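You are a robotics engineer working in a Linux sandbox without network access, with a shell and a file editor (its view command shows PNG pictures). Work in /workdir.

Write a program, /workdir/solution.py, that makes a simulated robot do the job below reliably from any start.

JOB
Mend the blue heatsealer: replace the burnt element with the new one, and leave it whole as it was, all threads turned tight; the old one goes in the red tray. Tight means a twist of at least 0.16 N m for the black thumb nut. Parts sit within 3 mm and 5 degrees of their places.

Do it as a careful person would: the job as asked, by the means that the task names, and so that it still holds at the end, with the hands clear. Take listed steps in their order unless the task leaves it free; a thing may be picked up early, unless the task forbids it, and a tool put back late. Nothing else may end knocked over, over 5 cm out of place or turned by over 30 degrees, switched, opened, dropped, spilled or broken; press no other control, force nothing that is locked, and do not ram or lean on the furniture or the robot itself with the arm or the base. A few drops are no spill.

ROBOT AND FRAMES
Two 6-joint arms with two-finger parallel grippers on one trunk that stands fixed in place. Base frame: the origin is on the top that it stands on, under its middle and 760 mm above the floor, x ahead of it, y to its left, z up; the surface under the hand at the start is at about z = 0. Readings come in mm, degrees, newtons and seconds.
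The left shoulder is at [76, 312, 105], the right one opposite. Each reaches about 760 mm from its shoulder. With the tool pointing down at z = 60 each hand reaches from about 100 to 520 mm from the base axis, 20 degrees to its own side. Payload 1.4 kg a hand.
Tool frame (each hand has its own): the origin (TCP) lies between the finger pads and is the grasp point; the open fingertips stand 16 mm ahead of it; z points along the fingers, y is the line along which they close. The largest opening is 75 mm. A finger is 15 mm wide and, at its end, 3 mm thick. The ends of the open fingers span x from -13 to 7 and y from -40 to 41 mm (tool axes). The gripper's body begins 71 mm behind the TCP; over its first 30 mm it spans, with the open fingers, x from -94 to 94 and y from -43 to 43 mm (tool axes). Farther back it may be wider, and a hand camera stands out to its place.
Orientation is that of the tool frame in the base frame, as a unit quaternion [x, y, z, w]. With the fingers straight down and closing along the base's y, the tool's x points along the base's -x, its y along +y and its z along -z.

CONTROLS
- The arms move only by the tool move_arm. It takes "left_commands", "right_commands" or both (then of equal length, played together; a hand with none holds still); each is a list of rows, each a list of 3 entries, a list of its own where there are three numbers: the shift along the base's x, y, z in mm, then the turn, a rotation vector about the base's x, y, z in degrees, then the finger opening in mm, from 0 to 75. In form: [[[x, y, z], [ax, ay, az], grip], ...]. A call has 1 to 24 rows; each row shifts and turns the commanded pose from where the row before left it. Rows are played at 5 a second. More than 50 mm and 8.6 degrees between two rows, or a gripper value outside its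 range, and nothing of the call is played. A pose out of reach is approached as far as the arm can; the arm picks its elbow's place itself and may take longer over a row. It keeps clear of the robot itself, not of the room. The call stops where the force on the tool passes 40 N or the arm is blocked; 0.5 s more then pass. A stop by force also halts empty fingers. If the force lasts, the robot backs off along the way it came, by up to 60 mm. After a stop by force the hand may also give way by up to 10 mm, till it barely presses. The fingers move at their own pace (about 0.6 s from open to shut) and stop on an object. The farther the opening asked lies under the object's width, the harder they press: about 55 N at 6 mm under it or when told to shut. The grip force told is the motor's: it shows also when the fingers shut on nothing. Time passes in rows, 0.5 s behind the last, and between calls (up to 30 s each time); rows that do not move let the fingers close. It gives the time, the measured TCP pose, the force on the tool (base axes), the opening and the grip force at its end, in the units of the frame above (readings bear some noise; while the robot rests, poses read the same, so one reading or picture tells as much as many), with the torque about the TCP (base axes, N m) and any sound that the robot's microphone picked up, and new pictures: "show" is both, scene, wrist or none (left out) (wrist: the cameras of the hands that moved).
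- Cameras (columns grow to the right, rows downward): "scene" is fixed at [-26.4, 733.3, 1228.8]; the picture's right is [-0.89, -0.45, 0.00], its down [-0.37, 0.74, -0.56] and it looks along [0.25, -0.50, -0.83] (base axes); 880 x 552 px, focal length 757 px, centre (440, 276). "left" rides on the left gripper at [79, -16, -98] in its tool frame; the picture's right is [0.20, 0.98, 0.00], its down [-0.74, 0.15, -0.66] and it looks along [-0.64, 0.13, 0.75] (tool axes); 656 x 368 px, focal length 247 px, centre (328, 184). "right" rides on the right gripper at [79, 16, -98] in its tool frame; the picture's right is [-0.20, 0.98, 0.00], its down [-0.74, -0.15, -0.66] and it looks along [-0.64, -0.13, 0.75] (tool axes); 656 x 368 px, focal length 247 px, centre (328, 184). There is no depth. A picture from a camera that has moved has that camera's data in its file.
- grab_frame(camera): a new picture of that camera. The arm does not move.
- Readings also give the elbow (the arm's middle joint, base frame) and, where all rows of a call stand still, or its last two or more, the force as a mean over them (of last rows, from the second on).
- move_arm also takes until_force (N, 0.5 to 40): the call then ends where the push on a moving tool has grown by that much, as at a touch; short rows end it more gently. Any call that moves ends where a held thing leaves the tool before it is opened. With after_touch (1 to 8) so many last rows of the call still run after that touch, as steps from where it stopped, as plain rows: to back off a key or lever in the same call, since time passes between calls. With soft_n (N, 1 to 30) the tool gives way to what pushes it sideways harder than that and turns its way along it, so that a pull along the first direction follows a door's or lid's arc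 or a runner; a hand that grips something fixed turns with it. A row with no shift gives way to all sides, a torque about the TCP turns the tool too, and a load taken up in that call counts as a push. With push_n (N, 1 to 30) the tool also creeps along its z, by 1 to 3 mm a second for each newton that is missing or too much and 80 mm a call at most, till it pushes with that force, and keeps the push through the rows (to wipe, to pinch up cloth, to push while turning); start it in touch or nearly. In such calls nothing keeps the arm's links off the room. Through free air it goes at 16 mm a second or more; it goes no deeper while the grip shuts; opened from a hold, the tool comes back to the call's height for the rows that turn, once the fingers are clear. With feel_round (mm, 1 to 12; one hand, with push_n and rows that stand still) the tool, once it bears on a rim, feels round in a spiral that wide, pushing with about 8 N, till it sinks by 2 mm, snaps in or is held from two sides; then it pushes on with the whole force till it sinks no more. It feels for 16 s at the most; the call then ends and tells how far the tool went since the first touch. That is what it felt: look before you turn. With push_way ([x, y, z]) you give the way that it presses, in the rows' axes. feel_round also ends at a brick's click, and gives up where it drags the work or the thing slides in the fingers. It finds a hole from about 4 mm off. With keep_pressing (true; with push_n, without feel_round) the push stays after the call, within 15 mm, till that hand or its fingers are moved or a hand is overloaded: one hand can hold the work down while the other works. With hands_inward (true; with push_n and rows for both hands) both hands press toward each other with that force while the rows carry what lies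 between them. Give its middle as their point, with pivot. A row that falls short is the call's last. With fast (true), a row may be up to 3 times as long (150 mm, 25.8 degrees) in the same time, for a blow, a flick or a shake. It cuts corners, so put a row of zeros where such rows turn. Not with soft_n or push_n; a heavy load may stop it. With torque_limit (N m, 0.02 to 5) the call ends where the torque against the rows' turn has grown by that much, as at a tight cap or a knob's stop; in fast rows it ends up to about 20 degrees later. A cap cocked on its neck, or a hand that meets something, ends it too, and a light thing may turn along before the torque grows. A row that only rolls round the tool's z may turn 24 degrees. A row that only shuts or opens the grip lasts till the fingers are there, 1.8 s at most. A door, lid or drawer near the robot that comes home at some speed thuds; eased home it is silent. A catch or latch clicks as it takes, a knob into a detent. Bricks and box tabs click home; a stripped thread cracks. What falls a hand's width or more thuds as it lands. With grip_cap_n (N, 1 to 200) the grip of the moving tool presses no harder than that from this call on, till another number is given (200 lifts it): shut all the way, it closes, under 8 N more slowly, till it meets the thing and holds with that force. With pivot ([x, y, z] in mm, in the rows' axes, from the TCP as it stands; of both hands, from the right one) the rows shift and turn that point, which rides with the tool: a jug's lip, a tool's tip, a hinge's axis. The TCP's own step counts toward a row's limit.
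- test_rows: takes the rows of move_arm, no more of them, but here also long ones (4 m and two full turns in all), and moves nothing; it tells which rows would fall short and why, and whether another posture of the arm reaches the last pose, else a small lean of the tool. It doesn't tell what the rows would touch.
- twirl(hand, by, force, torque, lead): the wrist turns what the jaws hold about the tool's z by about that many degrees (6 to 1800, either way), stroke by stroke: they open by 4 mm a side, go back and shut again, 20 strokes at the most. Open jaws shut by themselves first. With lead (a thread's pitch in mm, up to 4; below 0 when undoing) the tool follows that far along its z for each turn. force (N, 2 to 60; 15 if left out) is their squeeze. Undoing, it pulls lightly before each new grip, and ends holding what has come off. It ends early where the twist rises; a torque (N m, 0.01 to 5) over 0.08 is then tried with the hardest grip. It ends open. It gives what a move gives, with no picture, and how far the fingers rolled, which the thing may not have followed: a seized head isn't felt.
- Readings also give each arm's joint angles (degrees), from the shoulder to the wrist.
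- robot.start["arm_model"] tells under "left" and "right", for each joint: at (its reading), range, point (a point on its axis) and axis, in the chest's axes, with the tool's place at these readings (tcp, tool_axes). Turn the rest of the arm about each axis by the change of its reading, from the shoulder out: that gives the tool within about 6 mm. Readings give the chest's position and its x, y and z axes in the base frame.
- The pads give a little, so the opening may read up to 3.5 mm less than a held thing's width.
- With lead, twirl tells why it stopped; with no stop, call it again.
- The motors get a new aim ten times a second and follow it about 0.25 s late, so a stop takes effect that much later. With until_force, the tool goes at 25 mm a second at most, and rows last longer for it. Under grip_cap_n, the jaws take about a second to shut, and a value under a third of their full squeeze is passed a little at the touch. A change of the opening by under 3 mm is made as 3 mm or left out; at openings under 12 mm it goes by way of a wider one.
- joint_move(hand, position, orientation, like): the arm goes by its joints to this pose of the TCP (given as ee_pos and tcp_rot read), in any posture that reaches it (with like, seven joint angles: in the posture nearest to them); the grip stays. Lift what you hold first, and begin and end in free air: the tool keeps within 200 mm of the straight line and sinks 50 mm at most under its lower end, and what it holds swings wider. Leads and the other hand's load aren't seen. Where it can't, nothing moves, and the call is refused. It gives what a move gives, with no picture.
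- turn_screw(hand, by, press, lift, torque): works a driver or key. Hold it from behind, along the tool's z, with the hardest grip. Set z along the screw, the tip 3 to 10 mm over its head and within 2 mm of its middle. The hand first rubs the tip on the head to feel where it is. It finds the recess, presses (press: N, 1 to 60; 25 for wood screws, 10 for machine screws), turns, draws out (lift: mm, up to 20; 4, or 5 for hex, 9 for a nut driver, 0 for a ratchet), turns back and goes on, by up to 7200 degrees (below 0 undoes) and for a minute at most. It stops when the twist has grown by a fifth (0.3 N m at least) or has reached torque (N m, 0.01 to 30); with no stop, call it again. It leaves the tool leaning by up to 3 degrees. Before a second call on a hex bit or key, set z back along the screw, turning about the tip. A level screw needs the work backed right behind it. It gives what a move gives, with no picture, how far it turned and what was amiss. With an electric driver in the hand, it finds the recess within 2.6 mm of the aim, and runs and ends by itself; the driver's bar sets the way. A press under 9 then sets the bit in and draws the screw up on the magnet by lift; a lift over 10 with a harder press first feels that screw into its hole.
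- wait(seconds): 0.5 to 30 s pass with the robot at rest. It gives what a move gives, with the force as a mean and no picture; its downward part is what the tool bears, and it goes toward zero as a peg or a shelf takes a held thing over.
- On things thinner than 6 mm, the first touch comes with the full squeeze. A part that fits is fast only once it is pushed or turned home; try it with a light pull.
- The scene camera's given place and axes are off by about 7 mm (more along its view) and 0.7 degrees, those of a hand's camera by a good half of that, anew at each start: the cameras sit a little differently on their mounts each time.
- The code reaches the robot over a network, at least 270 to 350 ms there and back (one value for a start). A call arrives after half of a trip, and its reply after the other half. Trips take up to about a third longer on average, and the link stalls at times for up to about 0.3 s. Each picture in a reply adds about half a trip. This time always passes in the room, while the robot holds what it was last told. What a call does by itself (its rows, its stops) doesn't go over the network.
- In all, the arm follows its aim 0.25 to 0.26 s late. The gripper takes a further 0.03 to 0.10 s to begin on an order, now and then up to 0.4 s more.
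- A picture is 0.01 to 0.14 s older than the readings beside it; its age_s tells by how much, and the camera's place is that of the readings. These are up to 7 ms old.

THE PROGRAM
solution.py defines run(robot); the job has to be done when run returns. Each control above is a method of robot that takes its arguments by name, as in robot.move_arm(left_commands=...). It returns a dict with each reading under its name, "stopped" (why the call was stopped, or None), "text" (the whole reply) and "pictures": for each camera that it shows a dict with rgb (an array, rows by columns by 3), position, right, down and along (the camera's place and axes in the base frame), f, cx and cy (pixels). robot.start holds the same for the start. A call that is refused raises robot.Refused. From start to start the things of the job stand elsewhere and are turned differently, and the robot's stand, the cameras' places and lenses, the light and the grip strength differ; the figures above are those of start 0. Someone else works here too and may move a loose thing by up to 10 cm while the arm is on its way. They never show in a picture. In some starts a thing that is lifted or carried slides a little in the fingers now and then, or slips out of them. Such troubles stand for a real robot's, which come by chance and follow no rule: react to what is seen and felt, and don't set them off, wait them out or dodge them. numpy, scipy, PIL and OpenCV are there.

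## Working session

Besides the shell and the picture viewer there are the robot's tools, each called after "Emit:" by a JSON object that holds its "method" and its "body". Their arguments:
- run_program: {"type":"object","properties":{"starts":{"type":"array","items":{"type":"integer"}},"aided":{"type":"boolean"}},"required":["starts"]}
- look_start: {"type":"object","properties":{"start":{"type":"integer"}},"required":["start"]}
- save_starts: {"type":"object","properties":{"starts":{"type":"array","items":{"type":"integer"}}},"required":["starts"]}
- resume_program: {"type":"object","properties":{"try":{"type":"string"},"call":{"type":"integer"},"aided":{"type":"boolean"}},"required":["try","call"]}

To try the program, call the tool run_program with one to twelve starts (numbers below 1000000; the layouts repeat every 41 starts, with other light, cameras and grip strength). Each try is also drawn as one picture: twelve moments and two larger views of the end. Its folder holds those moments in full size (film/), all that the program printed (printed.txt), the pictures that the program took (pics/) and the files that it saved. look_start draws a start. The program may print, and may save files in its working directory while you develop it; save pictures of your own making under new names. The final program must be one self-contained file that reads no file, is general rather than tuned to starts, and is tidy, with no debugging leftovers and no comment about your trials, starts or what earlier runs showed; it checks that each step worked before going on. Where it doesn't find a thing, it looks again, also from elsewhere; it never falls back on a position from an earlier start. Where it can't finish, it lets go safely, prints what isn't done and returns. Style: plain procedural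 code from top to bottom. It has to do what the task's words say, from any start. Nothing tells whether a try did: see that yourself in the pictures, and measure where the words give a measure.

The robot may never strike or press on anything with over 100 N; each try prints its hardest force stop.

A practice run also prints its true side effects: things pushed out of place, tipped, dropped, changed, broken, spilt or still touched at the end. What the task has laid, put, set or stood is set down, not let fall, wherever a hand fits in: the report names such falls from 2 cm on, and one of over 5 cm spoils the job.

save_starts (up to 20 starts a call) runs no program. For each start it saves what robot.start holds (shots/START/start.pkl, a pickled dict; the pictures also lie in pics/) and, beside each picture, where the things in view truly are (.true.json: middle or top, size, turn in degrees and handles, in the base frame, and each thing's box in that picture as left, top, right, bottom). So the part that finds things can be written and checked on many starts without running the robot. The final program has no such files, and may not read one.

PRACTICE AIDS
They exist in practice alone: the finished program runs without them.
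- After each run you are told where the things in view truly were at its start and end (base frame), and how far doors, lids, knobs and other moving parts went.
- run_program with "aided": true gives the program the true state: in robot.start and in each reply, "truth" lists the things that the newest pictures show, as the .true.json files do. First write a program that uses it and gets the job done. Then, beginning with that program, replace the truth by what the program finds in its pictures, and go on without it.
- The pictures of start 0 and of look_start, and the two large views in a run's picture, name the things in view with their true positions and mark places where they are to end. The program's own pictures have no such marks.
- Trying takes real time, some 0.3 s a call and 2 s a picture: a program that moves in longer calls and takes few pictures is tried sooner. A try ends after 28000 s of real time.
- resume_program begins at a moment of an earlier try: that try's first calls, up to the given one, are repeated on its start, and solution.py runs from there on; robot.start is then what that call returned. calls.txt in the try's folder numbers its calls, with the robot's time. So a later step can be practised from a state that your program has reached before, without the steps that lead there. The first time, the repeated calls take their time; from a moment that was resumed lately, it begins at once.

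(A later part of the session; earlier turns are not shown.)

```bash
cd /workdir && cat src/e_see.py src/g_nut.py
```

```text
# ---------------------------------------------------------------- seeing the things
# world["poses"] holds the things whose poses are known, world["near"] where each was last, and
# world["fitted"] the parts that sit on the sealer.

def note(name, T):
    world["poses"][name] = world["near"][name] = T


def forget(name):
    world["poses"].pop(name, None)
    if name in world["fitted"]:
        world["fitted"].remove(name)


def items(names):
    return [(SHAPES[name], world["poses"][name]) for name in names]


def all_but(*names):
    return [name for name in world["poses"] if name not in names]


def seat_of(name):
    return world["poses"]["sealer"] @ SEATS[name]


def underside(name, up):
    """In a part whose direction up points upward: the pose of the middle of the side that it lies on."""
    half = (SHAPES[name]["high"] - SHAPES[name]["low"]) / 2
    R = rot(EX * 90 * np.round(np.arctan2(-up[1], up[2]) * 2 / np.pi) * (name not in NUTS))
    return pose(EZ * half[2], R) @ pose(-EZ * (np.abs(R[:, 2]) @ half))


def place_sealer(T):
    """Note the sealer, standing level, with what is fitted to it."""
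    T = flat(*T[:2, 3], 0, yaw_of(T))
    move = T @ inv(world["poses"].get("sealer", np.eye(4)))
    for name in world["fitted"]:
        note(name, move @ world["poses"].get(name, SEATS[name]))
    note("sealer", T)


def search_sealer(view, near, reach):
    """The sealer's pose as this view has it, or None."""
    parts = [(SHAPES[name], SEATS.get(name, np.eye(4))) for name in ["sealer"] + world["fitted"]]
    edges = np.concatenate([np.c_[apply(T, form["edges"][:, :3]), form["edges"][:, 3:]] for form, T in parts])
    whole, hits = dict(SHAPES["sealer"], edges=edges, covers=parts), []
    guesses = scatter(view, near, reach, [0], (0, 180))
    for T in search(view, whole, guesses, np.array([1.5, 1, 0.5, 0.2, 0.15, 0.5])):
        found = fit(view, [(form, T @ at) for form, at in parts], T[:3, 3], [8, 8, 8, 2.5, 2.5, 2.5], tries=2)
        if found["share"] > 0.68 and found["count"] > 200:
            hits.append((found["score"], found["move"] @ T))
    return max(hits, key=lambda hit: hit[0])[1] if hits else None


def match_sealer(view, tool, spread):
    shown = ["sealer"] + world["fitted"]
    return fit(view, items(shown), tool[:3, 3], spread, items(all_but(*shown)), 1 + int(spread[:3].max() / 3))


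def sight_sealer(arm, view):
    """Correct the arm's error, and the view, by the sealer. Tells whether it was seen."""
    tool, sealer = true_pose(arm), world["poses"]["sealer"]
    spread = np.minimum(1.2 * doubt(arm) + np.repeat([1.0, 0.3], 3), np.repeat([12, 3], 3))
    found = match_sealer(view, tool, spread)
    least = 50 if arm["seen"] else 200
    if found["share"] < 0.68 and in_picture(view, apply(sealer, grid((-100, 0, 100), [0], [DECK]))).sum() > 1:
        seen = search_sealer(view, sealer[:3, 3], 130)
        if seen is None:
            return False
        if len(arm["seen"]) > 3 and np.linalg.norm(gap(seen, sealer)[:2]) > 8:
            place_sealer(seen)
        else:
            tool = sealer @ inv(seen) @ tool
        found = match_sealer(dict(view, pose=tool @ arm["mount"]), tool, np.minimum(spread, np.repeat([3, 1], 3)))
    if found["share"] < 0.68 or found["count"] < least:
        return False
    learn(arm, inv(found["move"]) @ tool, found["cov"])
    view["pose"] = true_pose(arm) @ arm["mount"]
    return True


def sight_held(arm, view):
    """Measure how the held part lies in the fingers. A swivel too small to be sure of is left out."""
    name, tool = arm["held"], true_pose(arm)
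    T, pads, others = tool @ arm["hold"], apply(inv(arm["hold"]), 12 * EZ), items(all_but(name))
    found = fit_part(view, name, T, [8, 1.2, 5, 1.5, 8, 0.6], others, pads, 3)
    if abs(found["twist"][4]) < (5 if name in NUTS else 2 if "element" in name else 0.7):
        found = fit_part(view, name, T, [6, 1.2, 4, 1.5, 0.05, 0.6], others, pads, 3)
    if found["share"] > 0.6:
        arm["hold"] = inv(tool) @ found["pose"]
    note(name, tool @ arm["hold"])


def sight(arm):
    view = look(arm)
    view["sealer"] = sight_sealer(arm, view)
    if arm["held"]:
        sight_held(arm, view)
    return view


def seen_tints(view, name, T):
    """For each tint of the part, how well those of its marks that nothing hides have it."""
    values = {}
    for tint, marks in SHAPES[name]["marks"].items():
        points = apply(T, marks)
        seen = in_picture(view, points) & ~hidden(points + 3 * EZ, view["pose"][:3, 3], items(all_but(name)))
        values[tint] = np.r_[0, tint_maps(view)[tint][pixels_of(view, apply(inv(view["pose"]), points[seen]))]]
    return values


def convincing(view, name, found, share, count):
    return (found["share"] > share and found["count"] > (20 if name in NUTS else count)
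            and np.mean([values.mean() for values in seen_tints(view, name, found["pose"]).values()]) > 0.15)


def check_part(view, name, wide=1.0):
    """Measure a part near where it should be. Tells whether it is there."""
    spread = np.array([3, 3, 1.5, 1.5, 1.5, 1] if name in NUTS else [3, 3, 1.5, 1.5, 1, 1.5]) * wide
    found = fit_part(view, name, world["poses"][name], spread, items(all_but(name)), tries=2)
    there = convincing(view, name, found, 0.62 if name in NUTS else 0.72, 40)
    if there:
        note(name, found["pose"])
    return there


def toppled(name, guesses):
    """The level guesses, put at random on a side, upside down, or aslant on top of something."""
    rng, count = np.random.default_rng(0), len(guesses)
    half = (SHAPES[name]["high"] - SHAPES[name]["low"]) / 2
    roll = rng.choice([0, 0, 180] + [42, 90, 90] * (name in NUTS) + [90] * ("element" in name), count)
    pitch = rng.uniform(0, 35, count) * (rng.random(count) < 0.5) * rng.random(count) * (roll == 0)
    x, y, _ = apply(inv(world["poses"]["sealer"]), guesses[:, :3, 3]).T
    ground = DECK * ((np.abs(y) < 42) & (np.abs(x - 25) < 160)) + rng.uniform(0, 20, count) * (rng.random(count) < 0.6)
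    lie = np.tile(np.eye(4), (count, 1, 1))
    lie[:, :3, :3] = Rotation.from_euler("xy", np.c_[roll, pitch], degrees=True).as_matrix()
    lie[:, 2, 3] = ground * (roll == 0) + np.abs(lie[:, 2, :3]) @ half - guesses[:, 2, 3]
    return guesses @ lie @ pose(-EZ * half[2])


def like_a_nut(view, name, T):
    """Whether there is something black and colourless at pose T, other than the dial or the second nut."""
    eye, tints = view["pose"][:3, 3], seen_tints(view, name, T)
    others = [apply(world["poses"][other], 8 * EZ) for other in all_but(name) if other in NUTS]
    beside = np.cross([apply(world["poses"]["sealer"], DIAL), *others] - eye, unit(apply(T, 8 * EZ) - eye))
    return (np.percentile(tints["black"], 80) > 0.4 and np.percentile(tints["plain"], 65) > 0.8
            and np.linalg.norm(beside, axis=1).min() > 12 and (tilt_of(T) < 35 or T[2, 3] < 25))


def plausible(name, T):
    """Whether the part could rest there: on something, not in it, and not where it was sought in vain."""
    place = T[:3, 3]
    twins = [world["poses"][other][:3, 3] for other in all_but(name) if other.split()[-1] == name.split()[-1]]
    tried = [spot for sought, spot in world["refuted"] if sought == name and np.linalg.norm(spot - place) < 15]
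    room = room_at(apply(T, SHAPES[name]["skin"]), [name, "leaflet"]).min()
    middle = room_at(apply(T, EZ[None] * SHAPES[name]["high"][2] / 2), [name, "leaflet"] + list(SEATS))[0]
    resting = -9 < room < 9 or name == "new element" and abs(room - REST_TOP) < 5
    return (resting and middle > -4 and len(tried) < 2 and all(np.linalg.norm((twin - place)[:2]) > 15 for twin in twins)
            and min(np.linalg.norm(place - arm["foot"]) for arm in world["arms"].values()) < 640)


def search_tray(view, guesses):
    """Lay the tray's outline over the red in the view. Tells whether the two agree."""
    red, last, rng = tint_maps(view)["red"], world["near"]["tray"], np.random.default_rng(0)

    def covered(T, swell=1.0):
        corners = project(view, apply(T, TRAY_HULL * swell)).round().astype(np.int32)
        values = red[cv2.fillConvexPoly(np.zeros(red.shape, np.uint8), cv2.convexHull(corners), 1) > 0]
        return np.array([values.sum(), np.count_nonzero(values)])

    def worth(T):
        return covered(T)[0] * (1 - 0.001 * min(np.linalg.norm((T - last)[:3, 3]), 50))

    best = [last, *guesses[np.argsort(-tint_scores(view, SHAPES["tray"], guesses))[:100]]]
    for size in np.geomspace(30, 0.5, 12):
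        best = sorted(best, key=worth, reverse=True)[:8]
        best += [T @ flat(*rng.normal(size=4) * size * (1, 0.3, 0, 0.25)) for T in best for _ in range(10)]
    inside = covered(best[0])
    around = covered(best[0], (1.2, 1.5, 1)) - inside
    there = inside[0] > max(0.5 * inside[1], 2000) and around[0] < -0.7 * around[1]
    if there:
        note("tray", best[0])
    return there


def candidates(view, name, guesses):
    """Rough poses of the part in the view, each with the spread of its fit."""
    form, fallen, rough = SHAPES[name], name in world["fallen"], []
    for up in [EZ] + [-EZ] * (fallen and name not in NUTS) + [EY] * (fallen and "element" in name):
        side = underside(name, up)
        axes = np.kron(np.eye(2), np.abs(side[:3, :3]))
        lying = search(view, form, guesses @ inv(side), axes @ (1.5, 1, 0.1, 0.05, 0.03, 0.6))
        rough += [(T, axes @ (5, 4, 0.7, 0.5, 0.3, 3)) for T in lying]
    if fallen:
        pitch = 2 if name in NUTS else 0.5
        for some in [guesses] + [scatter(view, T[:3, 3], 16, [0])[:6000] for T in lying[:2] if name in NUTS]:
            tipped = search(view, form, toppled(name, some), np.array([1.5, 1, 0.7, 1.5, pitch, 0.6]))
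            rough += [(T, np.array([5, 4, 5, 6, 2 + 2 * pitch, 3])) for T in tipped]
    return rough


def search_part(view, name, radius, centre=None):
    """Search the view for a thing around the centre, or where it was last. Tells whether it was found."""
    heights = [0, REST_TOP] if name == "new element" else [0, TRAY_FLOOR] if name == "burnt element" else [0]
    guesses = scatter(view, world["near"][name][:3, 3] if centre is None else centre, radius, heights)
    if name == "tray":
        return len(guesses) > 200 and search_tray(view, guesses)
    hits = []
    for T, spread in candidates(view, name, guesses):
        found = fit_part(view, name, T, spread, items(all_but(name)), tries=2)
        T = found["pose"]
        if convincing(view, name, found, 0.72, 60) and plausible(name, T) and (name not in NUTS or like_a_nut(view, name, T)):
            hits.append((found["score"] + 0.05 * (spread.min() < 1) + 0.1 * np.log(found["count"]), T))
    if hits:
        note(name, max(hits, key=lambda hit: hit[0])[1])
    return bool(hits)


def refute(name):
    world["refuted"].append((name, world["poses"][name][:3, 3]))
    forget(name)


def keep_track(view):
    """Follow the loose things in view that someone has moved."""
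    for name in all_but("sealer", *world["fitted"], *[arm["held"] for arm in world["arms"].values()]):
        T = world["poses"][name]
        close = np.linalg.norm((T - view["pose"])[:3, 3]) < 400
        if close and in_picture(view, apply(T, SHAPES[name]["skin"])).mean() > 0.6:
            if name == "tray" or fit_part(view, name, T, [3, 3, 2, 1, 1, 1.5], items(all_but(name)))["share"] < 0.45:
                search_part(view, name, 130)


# ---------------------------------------------------------------- turning the nuts

NUT_PITCH, NUT_OPEN, NUT_SHUT = 10.0, 34.0, 14.0
THREAD_LEAD, THREAD_TURNS, TIGHT_READING = 0.8, 6.0, 0.34


def nut_hand(base, heading):
    """The hand's pose round a nut whose underside is at base."""
    return hand_pose(base + EZ * GRIPS["end nut"][1], heading, NUT_PITCH)


def stroke_span(arm, base):
    """The widest span of headings through which the hand can turn a nut, up to half a turn."""
    headings = bearing(arm, base) + np.arange(-110, 111, 10)
    spans, run = [], []
    for heading in headings:
        roomy = usable(arm, [raised(nut_hand(base, heading), up) for up in (5, 32)], NUT_OPEN, SEATS, (3, 11))
        run = run + [heading] if roomy else []
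        spans += [(run[-19:][0], heading)] if run else []
    low, high = max(spans, key=lambda span: span[1] - span[0] - abs(sum(span) / 2 - headings[11]) / 100, default=(0, 0))
    if high - low < 40:
        raise Trouble("the %s hand has no room to turn the nut" % arm["hand"])
    return low, high


def swing(arm, base, start, end, grip, step=20.0, hop=0.0, **options):
    """Set the grip, then swing the hand about the nut's axis from one heading to the other."""
    headings = np.linspace(start, end, int(np.ceil(abs(end - start) / step)) + 1)[1:-1]
    fast = step > 8
    if fast:
        headings = np.r_[headings, end - np.sign(end - start) * min(5, abs(end - start) / 2)]
    tools = [nut_hand(base + hop * EZ, heading) for heading in headings] + [nut_hand(base, end)]
    commands = lead(arm, [arm["q"]] + [reach(arm, T) for T in tools], arm["command"], 45, 25 if fast else 8.2)
    return send(arm, [arm["command"]] * int(grip != arm["grip"]) + commands, grip, fast=fast, **options)


def go_round_nut(arm, name, clockwise):
    """Bring the open fingers round a nut on its stud, ready for a stroke. Gives the span of the strokes."""
    base = seat_of(name)[:3, 3]
    low, high = stroke_span(arm, base)
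    headings = [(low + high) / 2] + ([low, high] if clockwise else [high, low])
    above = base + 27 * EZ
    travel(arm, nut_hand(above + 15 * EZ, headings[0]), grip=NUT_OPEN)
    if not confirm(sight(arm), name) or not seated(name):
        raise Trouble("the %s is not on its stud" % name)
    for start, end in zip(headings, headings[1:]):
        swing(arm, above, start, end, NUT_OPEN, 12)
        sight(arm)
    go(arm, nut_hand(base + EZ * THREAD_LEAD * world["turns"].get(name, 0), headings[-1]), pace=12)
    sight(arm)
    if name in world["fitted"]:
        world["fitted"].remove(name)
    return low, high


def grip_nut(arm, name, base, heading):
    settle(arm, nut_hand(base, heading), 1.6, 1.5)
    note(name, flat(*base))


def check_nut_grip(arm, name):
    if abs(arm["opening"] - GRIPS[name][0]) > 3:
        raise Trouble("the fingers lost the %s" % name)


def undo_nut(arm, name):
    """Unscrew a nut until a light pull lifts it, and hold it above its stud."""
    low, high = go_round_nut(arm, name, clockwise=False)
    for _ in range(int(10 * 360 / (high - low))):
        turns = world["turns"].get(name, 0)
        base = seat_of(name)[:3, 3] + EZ * THREAD_LEAD * min(turns, THREAD_TURNS)
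        grip_nut(arm, name, base, low)
        swing(arm, base, low, high, NUT_SHUT)
        check_nut_grip(arm, name)
        world["turns"][name] = turns = turns + (high - low) / 360
        if turns > THREAD_TURNS:
            before = true_pose(arm)[2, 3]
            go(arm, raised(nut_hand(base, high), 6.5), free=False)
            if true_pose(arm)[2, 3] > before + 3:
                world["turns"][name] = THREAD_TURNS
                hold(arm, name, inv(nut_hand(ORIGIN, 0)))
                go(arm, raised(nut_hand(base, high), 18), pace=8)
                return sight(arm)
            go(arm, nut_hand(base, high), free=False)
        swing(arm, base + 0.5 * EZ, high, low, NUT_OPEN, hop=5)
    raise Trouble("the %s does not come off" % name)


def do_up_nut(arm, name):
    """Screw a nut down in long strokes until it resists, then in short steps until it is tight."""
    low, high = go_round_nut(arm, name, clockwise=True)
    seat, heading, turned, careful, torques = seat_of(name)[:3, 3], high, 0.0, 0, [0.0]
    while np.mean(torques[-2:]) < TIGHT_READING:
        if turned > THREAD_TURNS + 3:
            world["jammed"].add(name)
            raise Trouble("the %s does not get tight" % name)
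        turns = world["turns"][name]
        base = seat + EZ * THREAD_LEAD * turns
        if heading < low + 4:
            swing(arm, base + 0.5 * EZ, heading, high, NUT_OPEN, hop=5)
            heading, torques = high, [0.0]
        if arm["grip"] == NUT_OPEN:
            grip_nut(arm, name, base, heading)
        base = base - EZ * (3 if turned < 1.5 else 1)
        if careful:
            end = heading - 4
            swing(arm, base, heading, end, NUT_SHUT, 4)
            torques.append(abs(arm["torque"][2]))
            careful = max(careful - 1, int(torques[-1] > 0.13))
        elif swing(arm, base, heading, low, NUT_SHUT, 20 if turns > 1 else 7, torque_limit=0.2)["stopped"]:
            end, careful = heading + wrap(yaw_of(true_pose(arm)) + 180 - heading), 8
        else:
            end, careful = low, 8 * int(abs(arm["torque"][2]) > 0.15)
        check_nut_grip(arm, name)
        turned, world["turns"][name] = turned + (heading - end) / 360, max(turns - (heading - end) / 360, 0)
        heading = end
    swing(arm, seat, heading, heading + 3, NUT_SHUT, 4)
    set_grip(arm, NUT_OPEN)
    go(arm, nut_hand(seat + 27 * EZ, heading + 3), pace=12)
    found = fit_part(sight(arm), name, flat(*seat + 2 * EZ), [0.6, 0.6, 3, 0.5, 0.5, 1], items(all_but(name)), tries=2)
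    if found["share"] < 0.55 or found["pose"][2, 3] > seat[2] + 2.5:
        world["jammed"].add(name)
        raise Trouble("the %s has stuck before it was down" % name)
    note(name, flat(*seat))
    world["fitted"].append(name)
    return np.mean(torques[-2:])
```

```bash
cd /workdir && cat src/f_handle.py
```

```text
# ---------------------------------------------------------------- finding, taking and setting down

HOVER, GAPE, PINCH, PAD_HEIGHT = 35.0, 16.0, 12.0, 5.0
PITCHES = (10, 22, -5, 32, -20, -35, 45)
PARKING = {"frame": (95, 168), "cover": (40, 100), "burnt element": (-170, 95), "new element": (-170, 95),
           "end nut": (-190, 10), "hinge nut": (185, 95)}


def go_to_see(arm, point, turn=0):
    """Bring the camera to where it sees the point from afar. Tells whether it could."""
    for swerve, pitch, far in product((0, 20, -20), (20, 32, 8, -5), (280, 230, 340)):
        T = hand_pose(ORIGIN, bearing(arm, point) + turn + swerve, pitch)
        T[:3, 3] = point - apply(T @ arm["mount"], far * unit(np.array([0, -0.38, 1])))
        if usable(arm, [T], 75, least=(40, 35)):
            travel(arm, T, grip=arm["grip"] if arm["held"] else 75)
            return True
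    return False


def look_again(arm, name, turn):
    """Whether views from other sides bear out a find."""
    for other in sorted((turn - 40, turn + 40), key=abs):
        first = world["poses"][name]
        if go_to_see(arm, first[:3, 3], other) and search_part(sight(arm), name, 50, first[:3, 3]):
            if np.linalg.norm((world["poses"][name] - first)[:3, 3]) < (15 if name in NUTS else 25):
                return True
    refute(name)
    return False


def find(arm, name):
    """Look for a thing where it was last, from several sides, and then all over the table."""
    near = world["near"][name][:3, 3] * (1, 1, 0)
    spots = sorted(grid((220, 340, 460), range(-420, 421, 120), [0]), key=lambda spot: np.linalg.norm(spot - near))
    for count, (point, turn) in enumerate([(near, turn) for turn in (0, 50, -50)] + [(spot, 0) for spot in spots]):
        if count > 2 and name in SEATS:
            world["fallen"].add(name)
        if go_to_see(arm, point, turn) and search_part(sight(arm), name, 200, point) and look_again(arm, name, turn):
            return
    raise Trouble("the %s is nowhere to be seen" % name)


def resting_pose(name):
    T = world["poses"][name]
    side = underside(name, T[2, :3])
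    return level(T @ side) @ inv(side) if tilt_of(T @ side) < (12 if name in NUTS else 2.5) else T


def width_of(name, grip):
    """The part's width between the fingers."""
    if name in NUTS or tilt_of(grip) > 120:
        return GRIPS[name][0]
    return np.abs(grip[:3, 1].round()) @ (SHAPES[name]["high"] - SHAPES[name]["low"])


def nut_grips(arm, T):
    """For a toppled nut, those grips come first that need the least lean to set it upright."""
    if 20 < tilt_of(T) < 160:
        headings = np.degrees(np.arctan2(T[1, 2], T[0, 2])) + np.array([0, 180])
    else:
        headings = bearing(arm, T[:3, 3]) + sorted(range(-100, 101, 20), key=abs)
    choices = []
    for roll, pitch, heading in product((0, 12, -12, 24, -24), PITCHES, headings):
        x, y, _ = rot(EZ * heading)[:, 1] @ T[:3, :3]
        turn = flat(0, 0, 0, np.degrees(np.arctan2(-x, y)))
        pads = flat(*apply(T @ turn, (1.5, 0, 11.5)) + 0.2 * abs(roll) * EZ, heading) @ pose(ORIGIN, rot(EX * roll))
        choices.append((turn, inv(T @ turn) @ pads @ hand_pose(ORIGIN, 0, pitch) @ pose(-12 * EZ)))
    return choices if tilt_of(T) < 20 else sorted(choices, key=lambda one: one[1][2, 2] + 2 * abs(one[1][2, 1]))


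def grip_choices(arm, name):
    """Pairs of a turn that leaves the part looking the same and the tool's pose on it, the best first."""
    width, height, along = GRIPS[name]
    T = resting_pose(name)
    if name in NUTS:
        return nut_grips(arm, T)
    ahead, roll = bearing(arm, T[:3, 3]) - yaw_of(T), np.degrees(8 / (width + GAPE))
    leans = [np.eye(4)] + [twist(np.array([0, 0, 3.3, s * roll, 0, 0]), PAD_HEIGHT * EZ) for s in (-1, 1)]
    turns = [flat(0, 0, 0, turn) for turn in sorted((0, 180), key=lambda turn: abs(wrap(turn - ahead)))]
    return [(turn, underside(name, (T @ turn)[2, :3]) @ lean @ hand_pose((x, 0, height), 0, pitch))
            for places in ((along, -25), (0, -60, 30))
            for lean, x, pitch, turn in product(leans, places, (20, 10, 30, 0), turns)]


def squared(grip):
    """The grip once the shutting fingers have rolled the part square to themselves."""
    roll = wrap(np.degrees(np.arctan2(grip[2, 1], grip[1, 1])), 90)
    return twist(np.r_[ORIGIN, -roll * EX], PAD_HEIGHT * EZ) @ grip


def can_grip(arm, name, T, grip):
    tool = T @ grip
    skip = [name] + ["rest"] * (name == "new element") + ["frame"] * bool(name in NUTS and tool[2, 3] > DECK)
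    return usable(arm, [tool, raised(tool, HOVER)], width_of(name, grip) + GAPE, skip)


def in_sight(arm, name, tool):
    """Whether the camera sees the part past the sealer while the hand hovers over this grip."""
    form, eye = SHAPES[name], (raised(tool, HOVER) @ arm["mount"])[:3, 3]
    top = form["skin"][form["skin"][:, 2] == form["high"][2]]
    return hidden(apply(world["poses"][name], top), eye, items(["sealer"])).mean() < 0.25


def can_fit(arm, name, seat, grip):
    return tilt_of(grip) > 143 and can_grip(arm, name, seat, grip)


def choose_grip(arm, name, goal):
    """The tool's pose on the part; if it can be, one that also serves at the goal."""
    T, choices = resting_pose(name), []
    for turn, grip in grip_choices(arm, name):
        if in_sight(arm, name, T @ turn @ grip) and can_grip(arm, name, T @ turn, grip):
            serves = goal is None or can_fit(arm, name, goal, squared(grip))
            choices.insert(0 if serves else len(choices), (turn, grip))
            if serves:
                break
    if not choices:
        refute(name)
        raise Trouble("the %s hand cannot get at the %s" % (arm["hand"], name))
    turn, grip = choices[0]
    note(name, world["poses"][name] @ turn)
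    return grip


def confirm(view, name):
    """Measure the part in a close view; where it is gone, search the view for it."""
    if check_part(view, name) or check_part(view, name, 3):
        return True
    refute(name)
    search_part(view, name, 130)
    return False


def approach(arm, name, goal=None):
    """Bring the open hand over the part and measure it. Gives the tool's pose on the part."""
    for _ in range(6):
        if name not in world["poses"]:
            find(arm, name)
        grip = choose_grip(arm, name, goal)
        before = resting_pose(name)
        travel(arm, raised(before @ grip, HOVER), grip=width_of(name, grip) + GAPE)
        if confirm(sight(arm), name) and np.abs(gap(resting_pose(name), before)).max() < 5:
            world["refuted"].clear()
            return grip
    raise Trouble("the %s cannot be made out" % name)


def take(arm, name, grip):
    """Take the part that the hand hovers over, and lift it a little."""
    width = width_of(name, grip)
    go(arm, raised(resting_pose(name) @ grip, 13))
    if not confirm(sight(arm), name):
        raise Trouble("the %s is not where it was" % name)
    T = resting_pose(name)
    base = T @ underside(name, T[2, :3])
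    on_table = tilt_of(base) < 1 and base[2, 3] < 9 and free_round(name, T) > 6
    tool = raised(T, -max(base[2, 3], 0) * on_table) @ grip
    go(arm, raised(tool, 1), pace=5)
    settle(arm, tool, 0.8, 0.9, apply(inv(grip), [[-60, 0, 0], [60, 0, 0]] if name not in NUTS else [ORIGIN]), 10)
    set_grip(arm, max(width - PINCH, 0))
    if not width - 4 < arm["opening"] < width + 3:
        raise Trouble("the fingers missed the %s" % name)
    hold(arm, name, inv(squared(grip)))
    go(arm, raised(tool, 21 if seated(name) else 8), pace=4, free=False)
    sight(arm)


def hold(arm, name, lie):
    if name in world["fitted"]:
        world["fitted"].remove(name)
    world["fallen"].discard(name)
    arm.update(held=name, hold=lie, width=width_of(name, inv(lie)))


def rolled(tool):
    return abs(tool[2, 1]) > 0.55


def release(arm):
    """Open the fingers, rise, and see that the part lies where it was let go. A rolled hand backs out sideways."""
    name, arm["held"] = arm["held"], None
    if tilt_of(world["poses"][name]) > 8:
        world["fallen"].add(name)
    tool = true_pose(arm)
    set_grip(arm, arm["width"] + GAPE / (1 + rolled(tool)))
    if rolled(tool):
        go(arm, pose(2 * EZ - 55 * tool[2, 1] * tool[:3, 1] * (1, 1, 0)) @ tool, pace=6, free=False)
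    rise(arm, HOVER)
    if not confirm(sight(arm), name):
        raise Trouble("the %s did not stay where it was put" % name)


def free_round(name, T):
    return room_at(apply(T, SHAPES[name]["skin"]), [name, "table"]).min()


def landing(arm):
    """The held part, as upright as the hand can lean it, where it or a fingertip meets a ground at height zero."""
    name, grip = arm["held"], inv(arm["hold"])
    R = underside(name, -grip[:3, 2])[:3, :3].T
    x, _, z = R @ grip[:3, 2]
    pitch = np.degrees(np.arctan2(x, -z))
    R = rot(EY * (pitch - np.clip(pitch, min(PITCHES), max(PITCHES)))) @ R
    if name == "new element":
        R = rot(EX * 48 * np.round(R[1, 2])) @ R
    tips = apply(grip, [(x, s * (arm["width"] / 2 + 3), z) for x, z in ((-6, 13), (5, 15)) for s in (-1, 1)])
    return pose(-EZ * (np.r_[SHAPES[name]["skin"], tips] @ R[2]).min(), R)


def can_let_go(arm, goal, skip=(), least=6):
    tools = [raised(goal, up) @ inv(arm["hold"]) for up in (0, HOVER)]
    return usable(arm, tools, arm["width"] + GAPE, skip, (-10 if rolled(tools[0]) else -2, least))


def parking_place(arm, last=None):
    """A free place on the table for the held part, from which it can be taken again; the last one if that will do."""
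    name, sealer = arm["held"], world["poses"]["sealer"]
    if last is not None and free_round(name, last) > 14 and can_let_go(arm, raised(last, 2)):
        x, y, _ = (last @ inv(arm["hold"]))[:3, 1]
        return flat(*last[:2, 3], 0, np.degrees(np.arctan2(-x, y))) @ landing(arm)
    for shift in sorted(grid(range(-300, 301, 15), range(-90, 151, 10), [0]), key=np.linalg.norm):
        T = sealer @ flat(*PARKING[name] + shift[:2])
        ahead = bearing(arm, T[:3, 3]) - yaw_of(T)
        turns = ahead + np.array([0, -30, 30, -60, 60]) if name in NUTS else [0] + [-90] * bool(T[1, 3] < arm["foot"][1])
        for goal in (T @ flat(0, 0, 0, turn) @ landing(arm) for turn in turns):
            if free_round(name, goal) > 20 and can_let_go(arm, goal, least=11):
                if not upside_down(name, goal) or turning_plan(name, goal, 4):
                    return goal
    raise Trouble("there is no free place for the %s" % name)


def place_in_tray(arm, _=None):
    for x, turn in product((0, 12, -12), (0, 180)):
        goal = world["poses"]["tray"] @ flat(x, 0, TRAY_FLOOR, turn) @ landing(arm)
        if can_let_go(arm, goal, ["leaflet"]):
            return goal
    raise Trouble("the tray is out of reach")


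def set_down(arm, choose_place):
    """Carry the held part to its place, see that the place is still there and free, and set it down."""
    goal = choose_place(arm)
    for _ in range(4):
        carry(arm, goal)
        view = sight(arm)
        if choose_place is place_in_tray and not search_part(view, "tray", 150):
            forget("tray")
            raise Trouble("the tray is not where it was")
        keep_track(view)
        last, goal = goal, choose_place(arm, goal)
        if np.abs(gap(goal, last)).max() < 8:
            go(arm, raised(goal, 4) @ inv(arm["hold"]), pace=6)
            go(arm, raised(goal, -3) @ inv(arm["hold"]), pace=3, free=False)
            return release(arm)
    raise Trouble("the place for the %s keeps changing" % arm["held"])


# ---------------------------------------------------------------- turning a long part over
# The hand grips the far end and swings the part until it hangs past the vertical. Then it comes
# down backward, so that the free end drags on the table and the part swivels in the fingers.

TURN_STUB, TURN_PAST, TURN_DRAG = 11.0, 108.0, 0.8
TURN_ANGLES = np.r_[0:TURN_PAST:12, TURN_PAST:181:6]


def upside_down(name, T):
    return name not in NUTS and tilt_of(T) > 135


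def turning_places(name, back):
    """The pads' places, along the part and above the table, at each of its angles; it ends so far back."""
    far = SHAPES[name]["high"][0] - TURN_STUB
    length, late = 2 * far + TURN_STUB, np.maximum(TURN_ANGLES, TURN_PAST)
    along = length * (1 + np.cos(np.radians(late))) + TURN_DRAG * (180 - late) - far - back
    along += (far - along[0]) * np.maximum(1 - TURN_ANGLES / TURN_PAST, 0)
    heights = length * np.sin(np.radians(TURN_ANGLES)) + np.interp(TURN_ANGLES, (0, 12, 80, TURN_PAST), (8, 17, 14, 8))
    return np.c_[along, 0 * along, heights]


def turning_plan(name, T, spare=0):
    """The arm and its tool's poses that turn over the part at pose T, and where that ends. None without room."""
    for arm, turn, back in product(world["arms"].values(), (0, 180), (0, 28, 56)):
        base = level(T @ underside(name, -EZ)) @ flat(0, 0, 0, turn)
        room = min(free_round(name, base @ flat(x - back, 0)) for x in (0, 55))
        if room < 5 + spare or abs(wrap(yaw_of(base) - bearing(arm, T[:3, 3]))) > 110:
            continue
        for first in (-20, -16, -25, -12, -30, -7):
            top = first + TURN_PAST
            pitches = np.interp(TURN_ANGLES, (0, TURN_PAST, 120, 168), (first, top, top, 25))
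            tools = [base @ hand_pose(place, 0, pitch) @ pose(-8.5 * EZ)
                     for place, pitch in zip(turning_places(name, back), pitches)]
            checked = [raised(tools[0], HOVER), tools[10], raised(tools[-1], HOVER)] + tools
            if usable(arm, checked, width_of(name, np.eye(4)) + GAPE, [name, "other arm"], (-3, 8 + spare)):
                return arm, tools, base @ flat(-back, 0)
    return None


def swivel(arm, tools):
    """Go through the poses of a turn, with a light grip from where the free end is on the table."""
    down = np.searchsorted(TURN_ANGLES, 121)
    go(arm, *tools[1:down], pace=8, free=False)
    try:
        send(arm, [arm["command"]] * 3, grip_cap_n=10)
        go(arm, *tools[down:], pace=8, free=False)
    finally:
        send(arm, [arm["command"]], arm["grip"], grip_cap_n=200)


def turn_over(name):
    """Turn a part that lies upside down on the table right side up. Tells whether that was done."""
    T = resting_pose(name)
    found = upside_down(name, T) and tilt_of(T) > 177 and T[2, 3] < 18 and turning_plan(name, T)
    if not found:
        return False
    arm, tools, base = found
    grip = inv(T) @ tools[0]
    employ(arm)
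    travel(arm, raised(tools[0], HOVER), grip=width_of(name, grip) + GAPE)
    sight(arm)
    take(arm, name, grip)
    swivel(arm, tools)
    arm["hold"] = inv(tools[-1]) @ base
    note(name, base)
    release(arm)
    return True


# ---------------------------------------------------------------- fitting a part
# A long part goes on with its near end first. For each part: how far its ends are from its middle,
# the height over its seat at which it meets its pins or studs, and the height at which it rests.

ENTRIES = {"new element": (PIN_X, 12.0, 0.0), "burnt element": (PIN_X, 12.0, 0.0), "cover": (84.0, 7.5, 0.0),
           "frame": (STUD_X, 15.5, 0.0), "end nut": (1.0, 12.5, 4.8), "hinge nut": (1.0, 12.5, 4.8)}
TRIALS = ((0, 0), (0, 0), (0, 0.9), (0, -0.9), (1, 0), (-1, 0), (0, 1.8), (0, -1.8))


def ends_off(name, T):
    """How far the near and the far end of a part at pose T are from their seats."""
    ends = np.outer((-1, 1), EX) * ENTRIES[name][0]
    local = apply(inv(seat_of(name)) @ T, ends)
    return local[np.argsort(local[:, 0])] - ends


def seated(name):
    """Whether the part is at its seat; a nut may be anywhere up its stud."""
    T = world["poses"][name]
    off = np.abs(ends_off(name, T))
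    if name in NUTS:
        return np.linalg.norm(off.mean(0)[:2]) < 3 and off[:, 2].mean() < 8 and tilt_of(T) < 12
    return off[:, :2].max() < 2.3 and off[:, 2].max() < 2 and tilt_of(T) < 4


def over_seat(name, seat, near, far):
    """The pose with the part's ends at these offsets from their seats."""
    near, far = np.array(near, float), np.array(far, float)
    slope = np.degrees((far - near) / (2 * ENTRIES[name][0])) * (name not in NUTS)
    return seat @ pose((near + far) / 2, rot((0, -slope[2], slope[1])))


def creep(arm, T, within, rounds):
    """Bring the held part to pose T, minding its ends."""
    ends = apply(arm["hold"], np.outer((-1, 1), EX) * ENTRIES[arm["held"]][0])
    return settle(arm, T @ inv(arm["hold"]), within, 0.9, ends, rounds)


def sink(arm, seat, start, end):
    """Lower the held part's ends from one pair of heights to another. Where one catches, lift it and try beside."""
    name, drift = arm["held"], np.zeros(3)
    entering = 0 if start[0] > end[0] else 1

    def off():
        return ends_off(name, true_pose(arm) @ arm["hold"])

    def target(heights):
        return over_seat(name, seat, aim * (entering == 0) + EZ * heights[0], aim + EZ * heights[1])

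    for count, shift in enumerate(TRIALS):
        aim = np.append(shift, 0) - drift
        if count:
            creep(arm, target(np.add(start, 0.5)), 0.5, 10)
        for heights in np.linspace(start, end, 2 + int(np.subtract(start, end).max() / 2.5))[1:]:
            creep(arm, target(heights), 0.9, 3)
        sight(arm)
        if (off()[:, 2] < np.add(end, (2.2, 5))).all():
            return True
        landed = off() - ends_off(name, target(end))
        drift = (drift + np.clip(landed[entering], -1.5, 1.5) * (1, 1, 0)) / 2
    return False


def ease_in(arm, seat):
    """Put the held part on its pins or studs and lower it until it rests."""
    name = arm["held"]
    _, entry, bottom = ENTRIES[name]
    lean = 0 if name in NUTS else 7
    stages = [(entry + 1.5, entry + 1.5 + lean), (entry - 5.5, entry - 5.5 + lean), (entry - 5.5, entry - 5.5), (bottom, bottom)]
    for _ in range(2):
        go(arm, over_seat(name, seat, EZ * (entry + 6), EZ * (entry + 6 + lean)) @ inv(arm["hold"]), pace=5, free=False)
        for within in (1.0, 0.45):
            sight(arm)
            creep(arm, over_seat(name, seat, EZ * stages[0][0], EZ * stages[0][1]), within, 14)
        if all(sink(arm, seat, start, end) for start, end in zip(stages, stages[1:]) if start != end):
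            return
    raise Trouble("the %s does not go on" % name)
```

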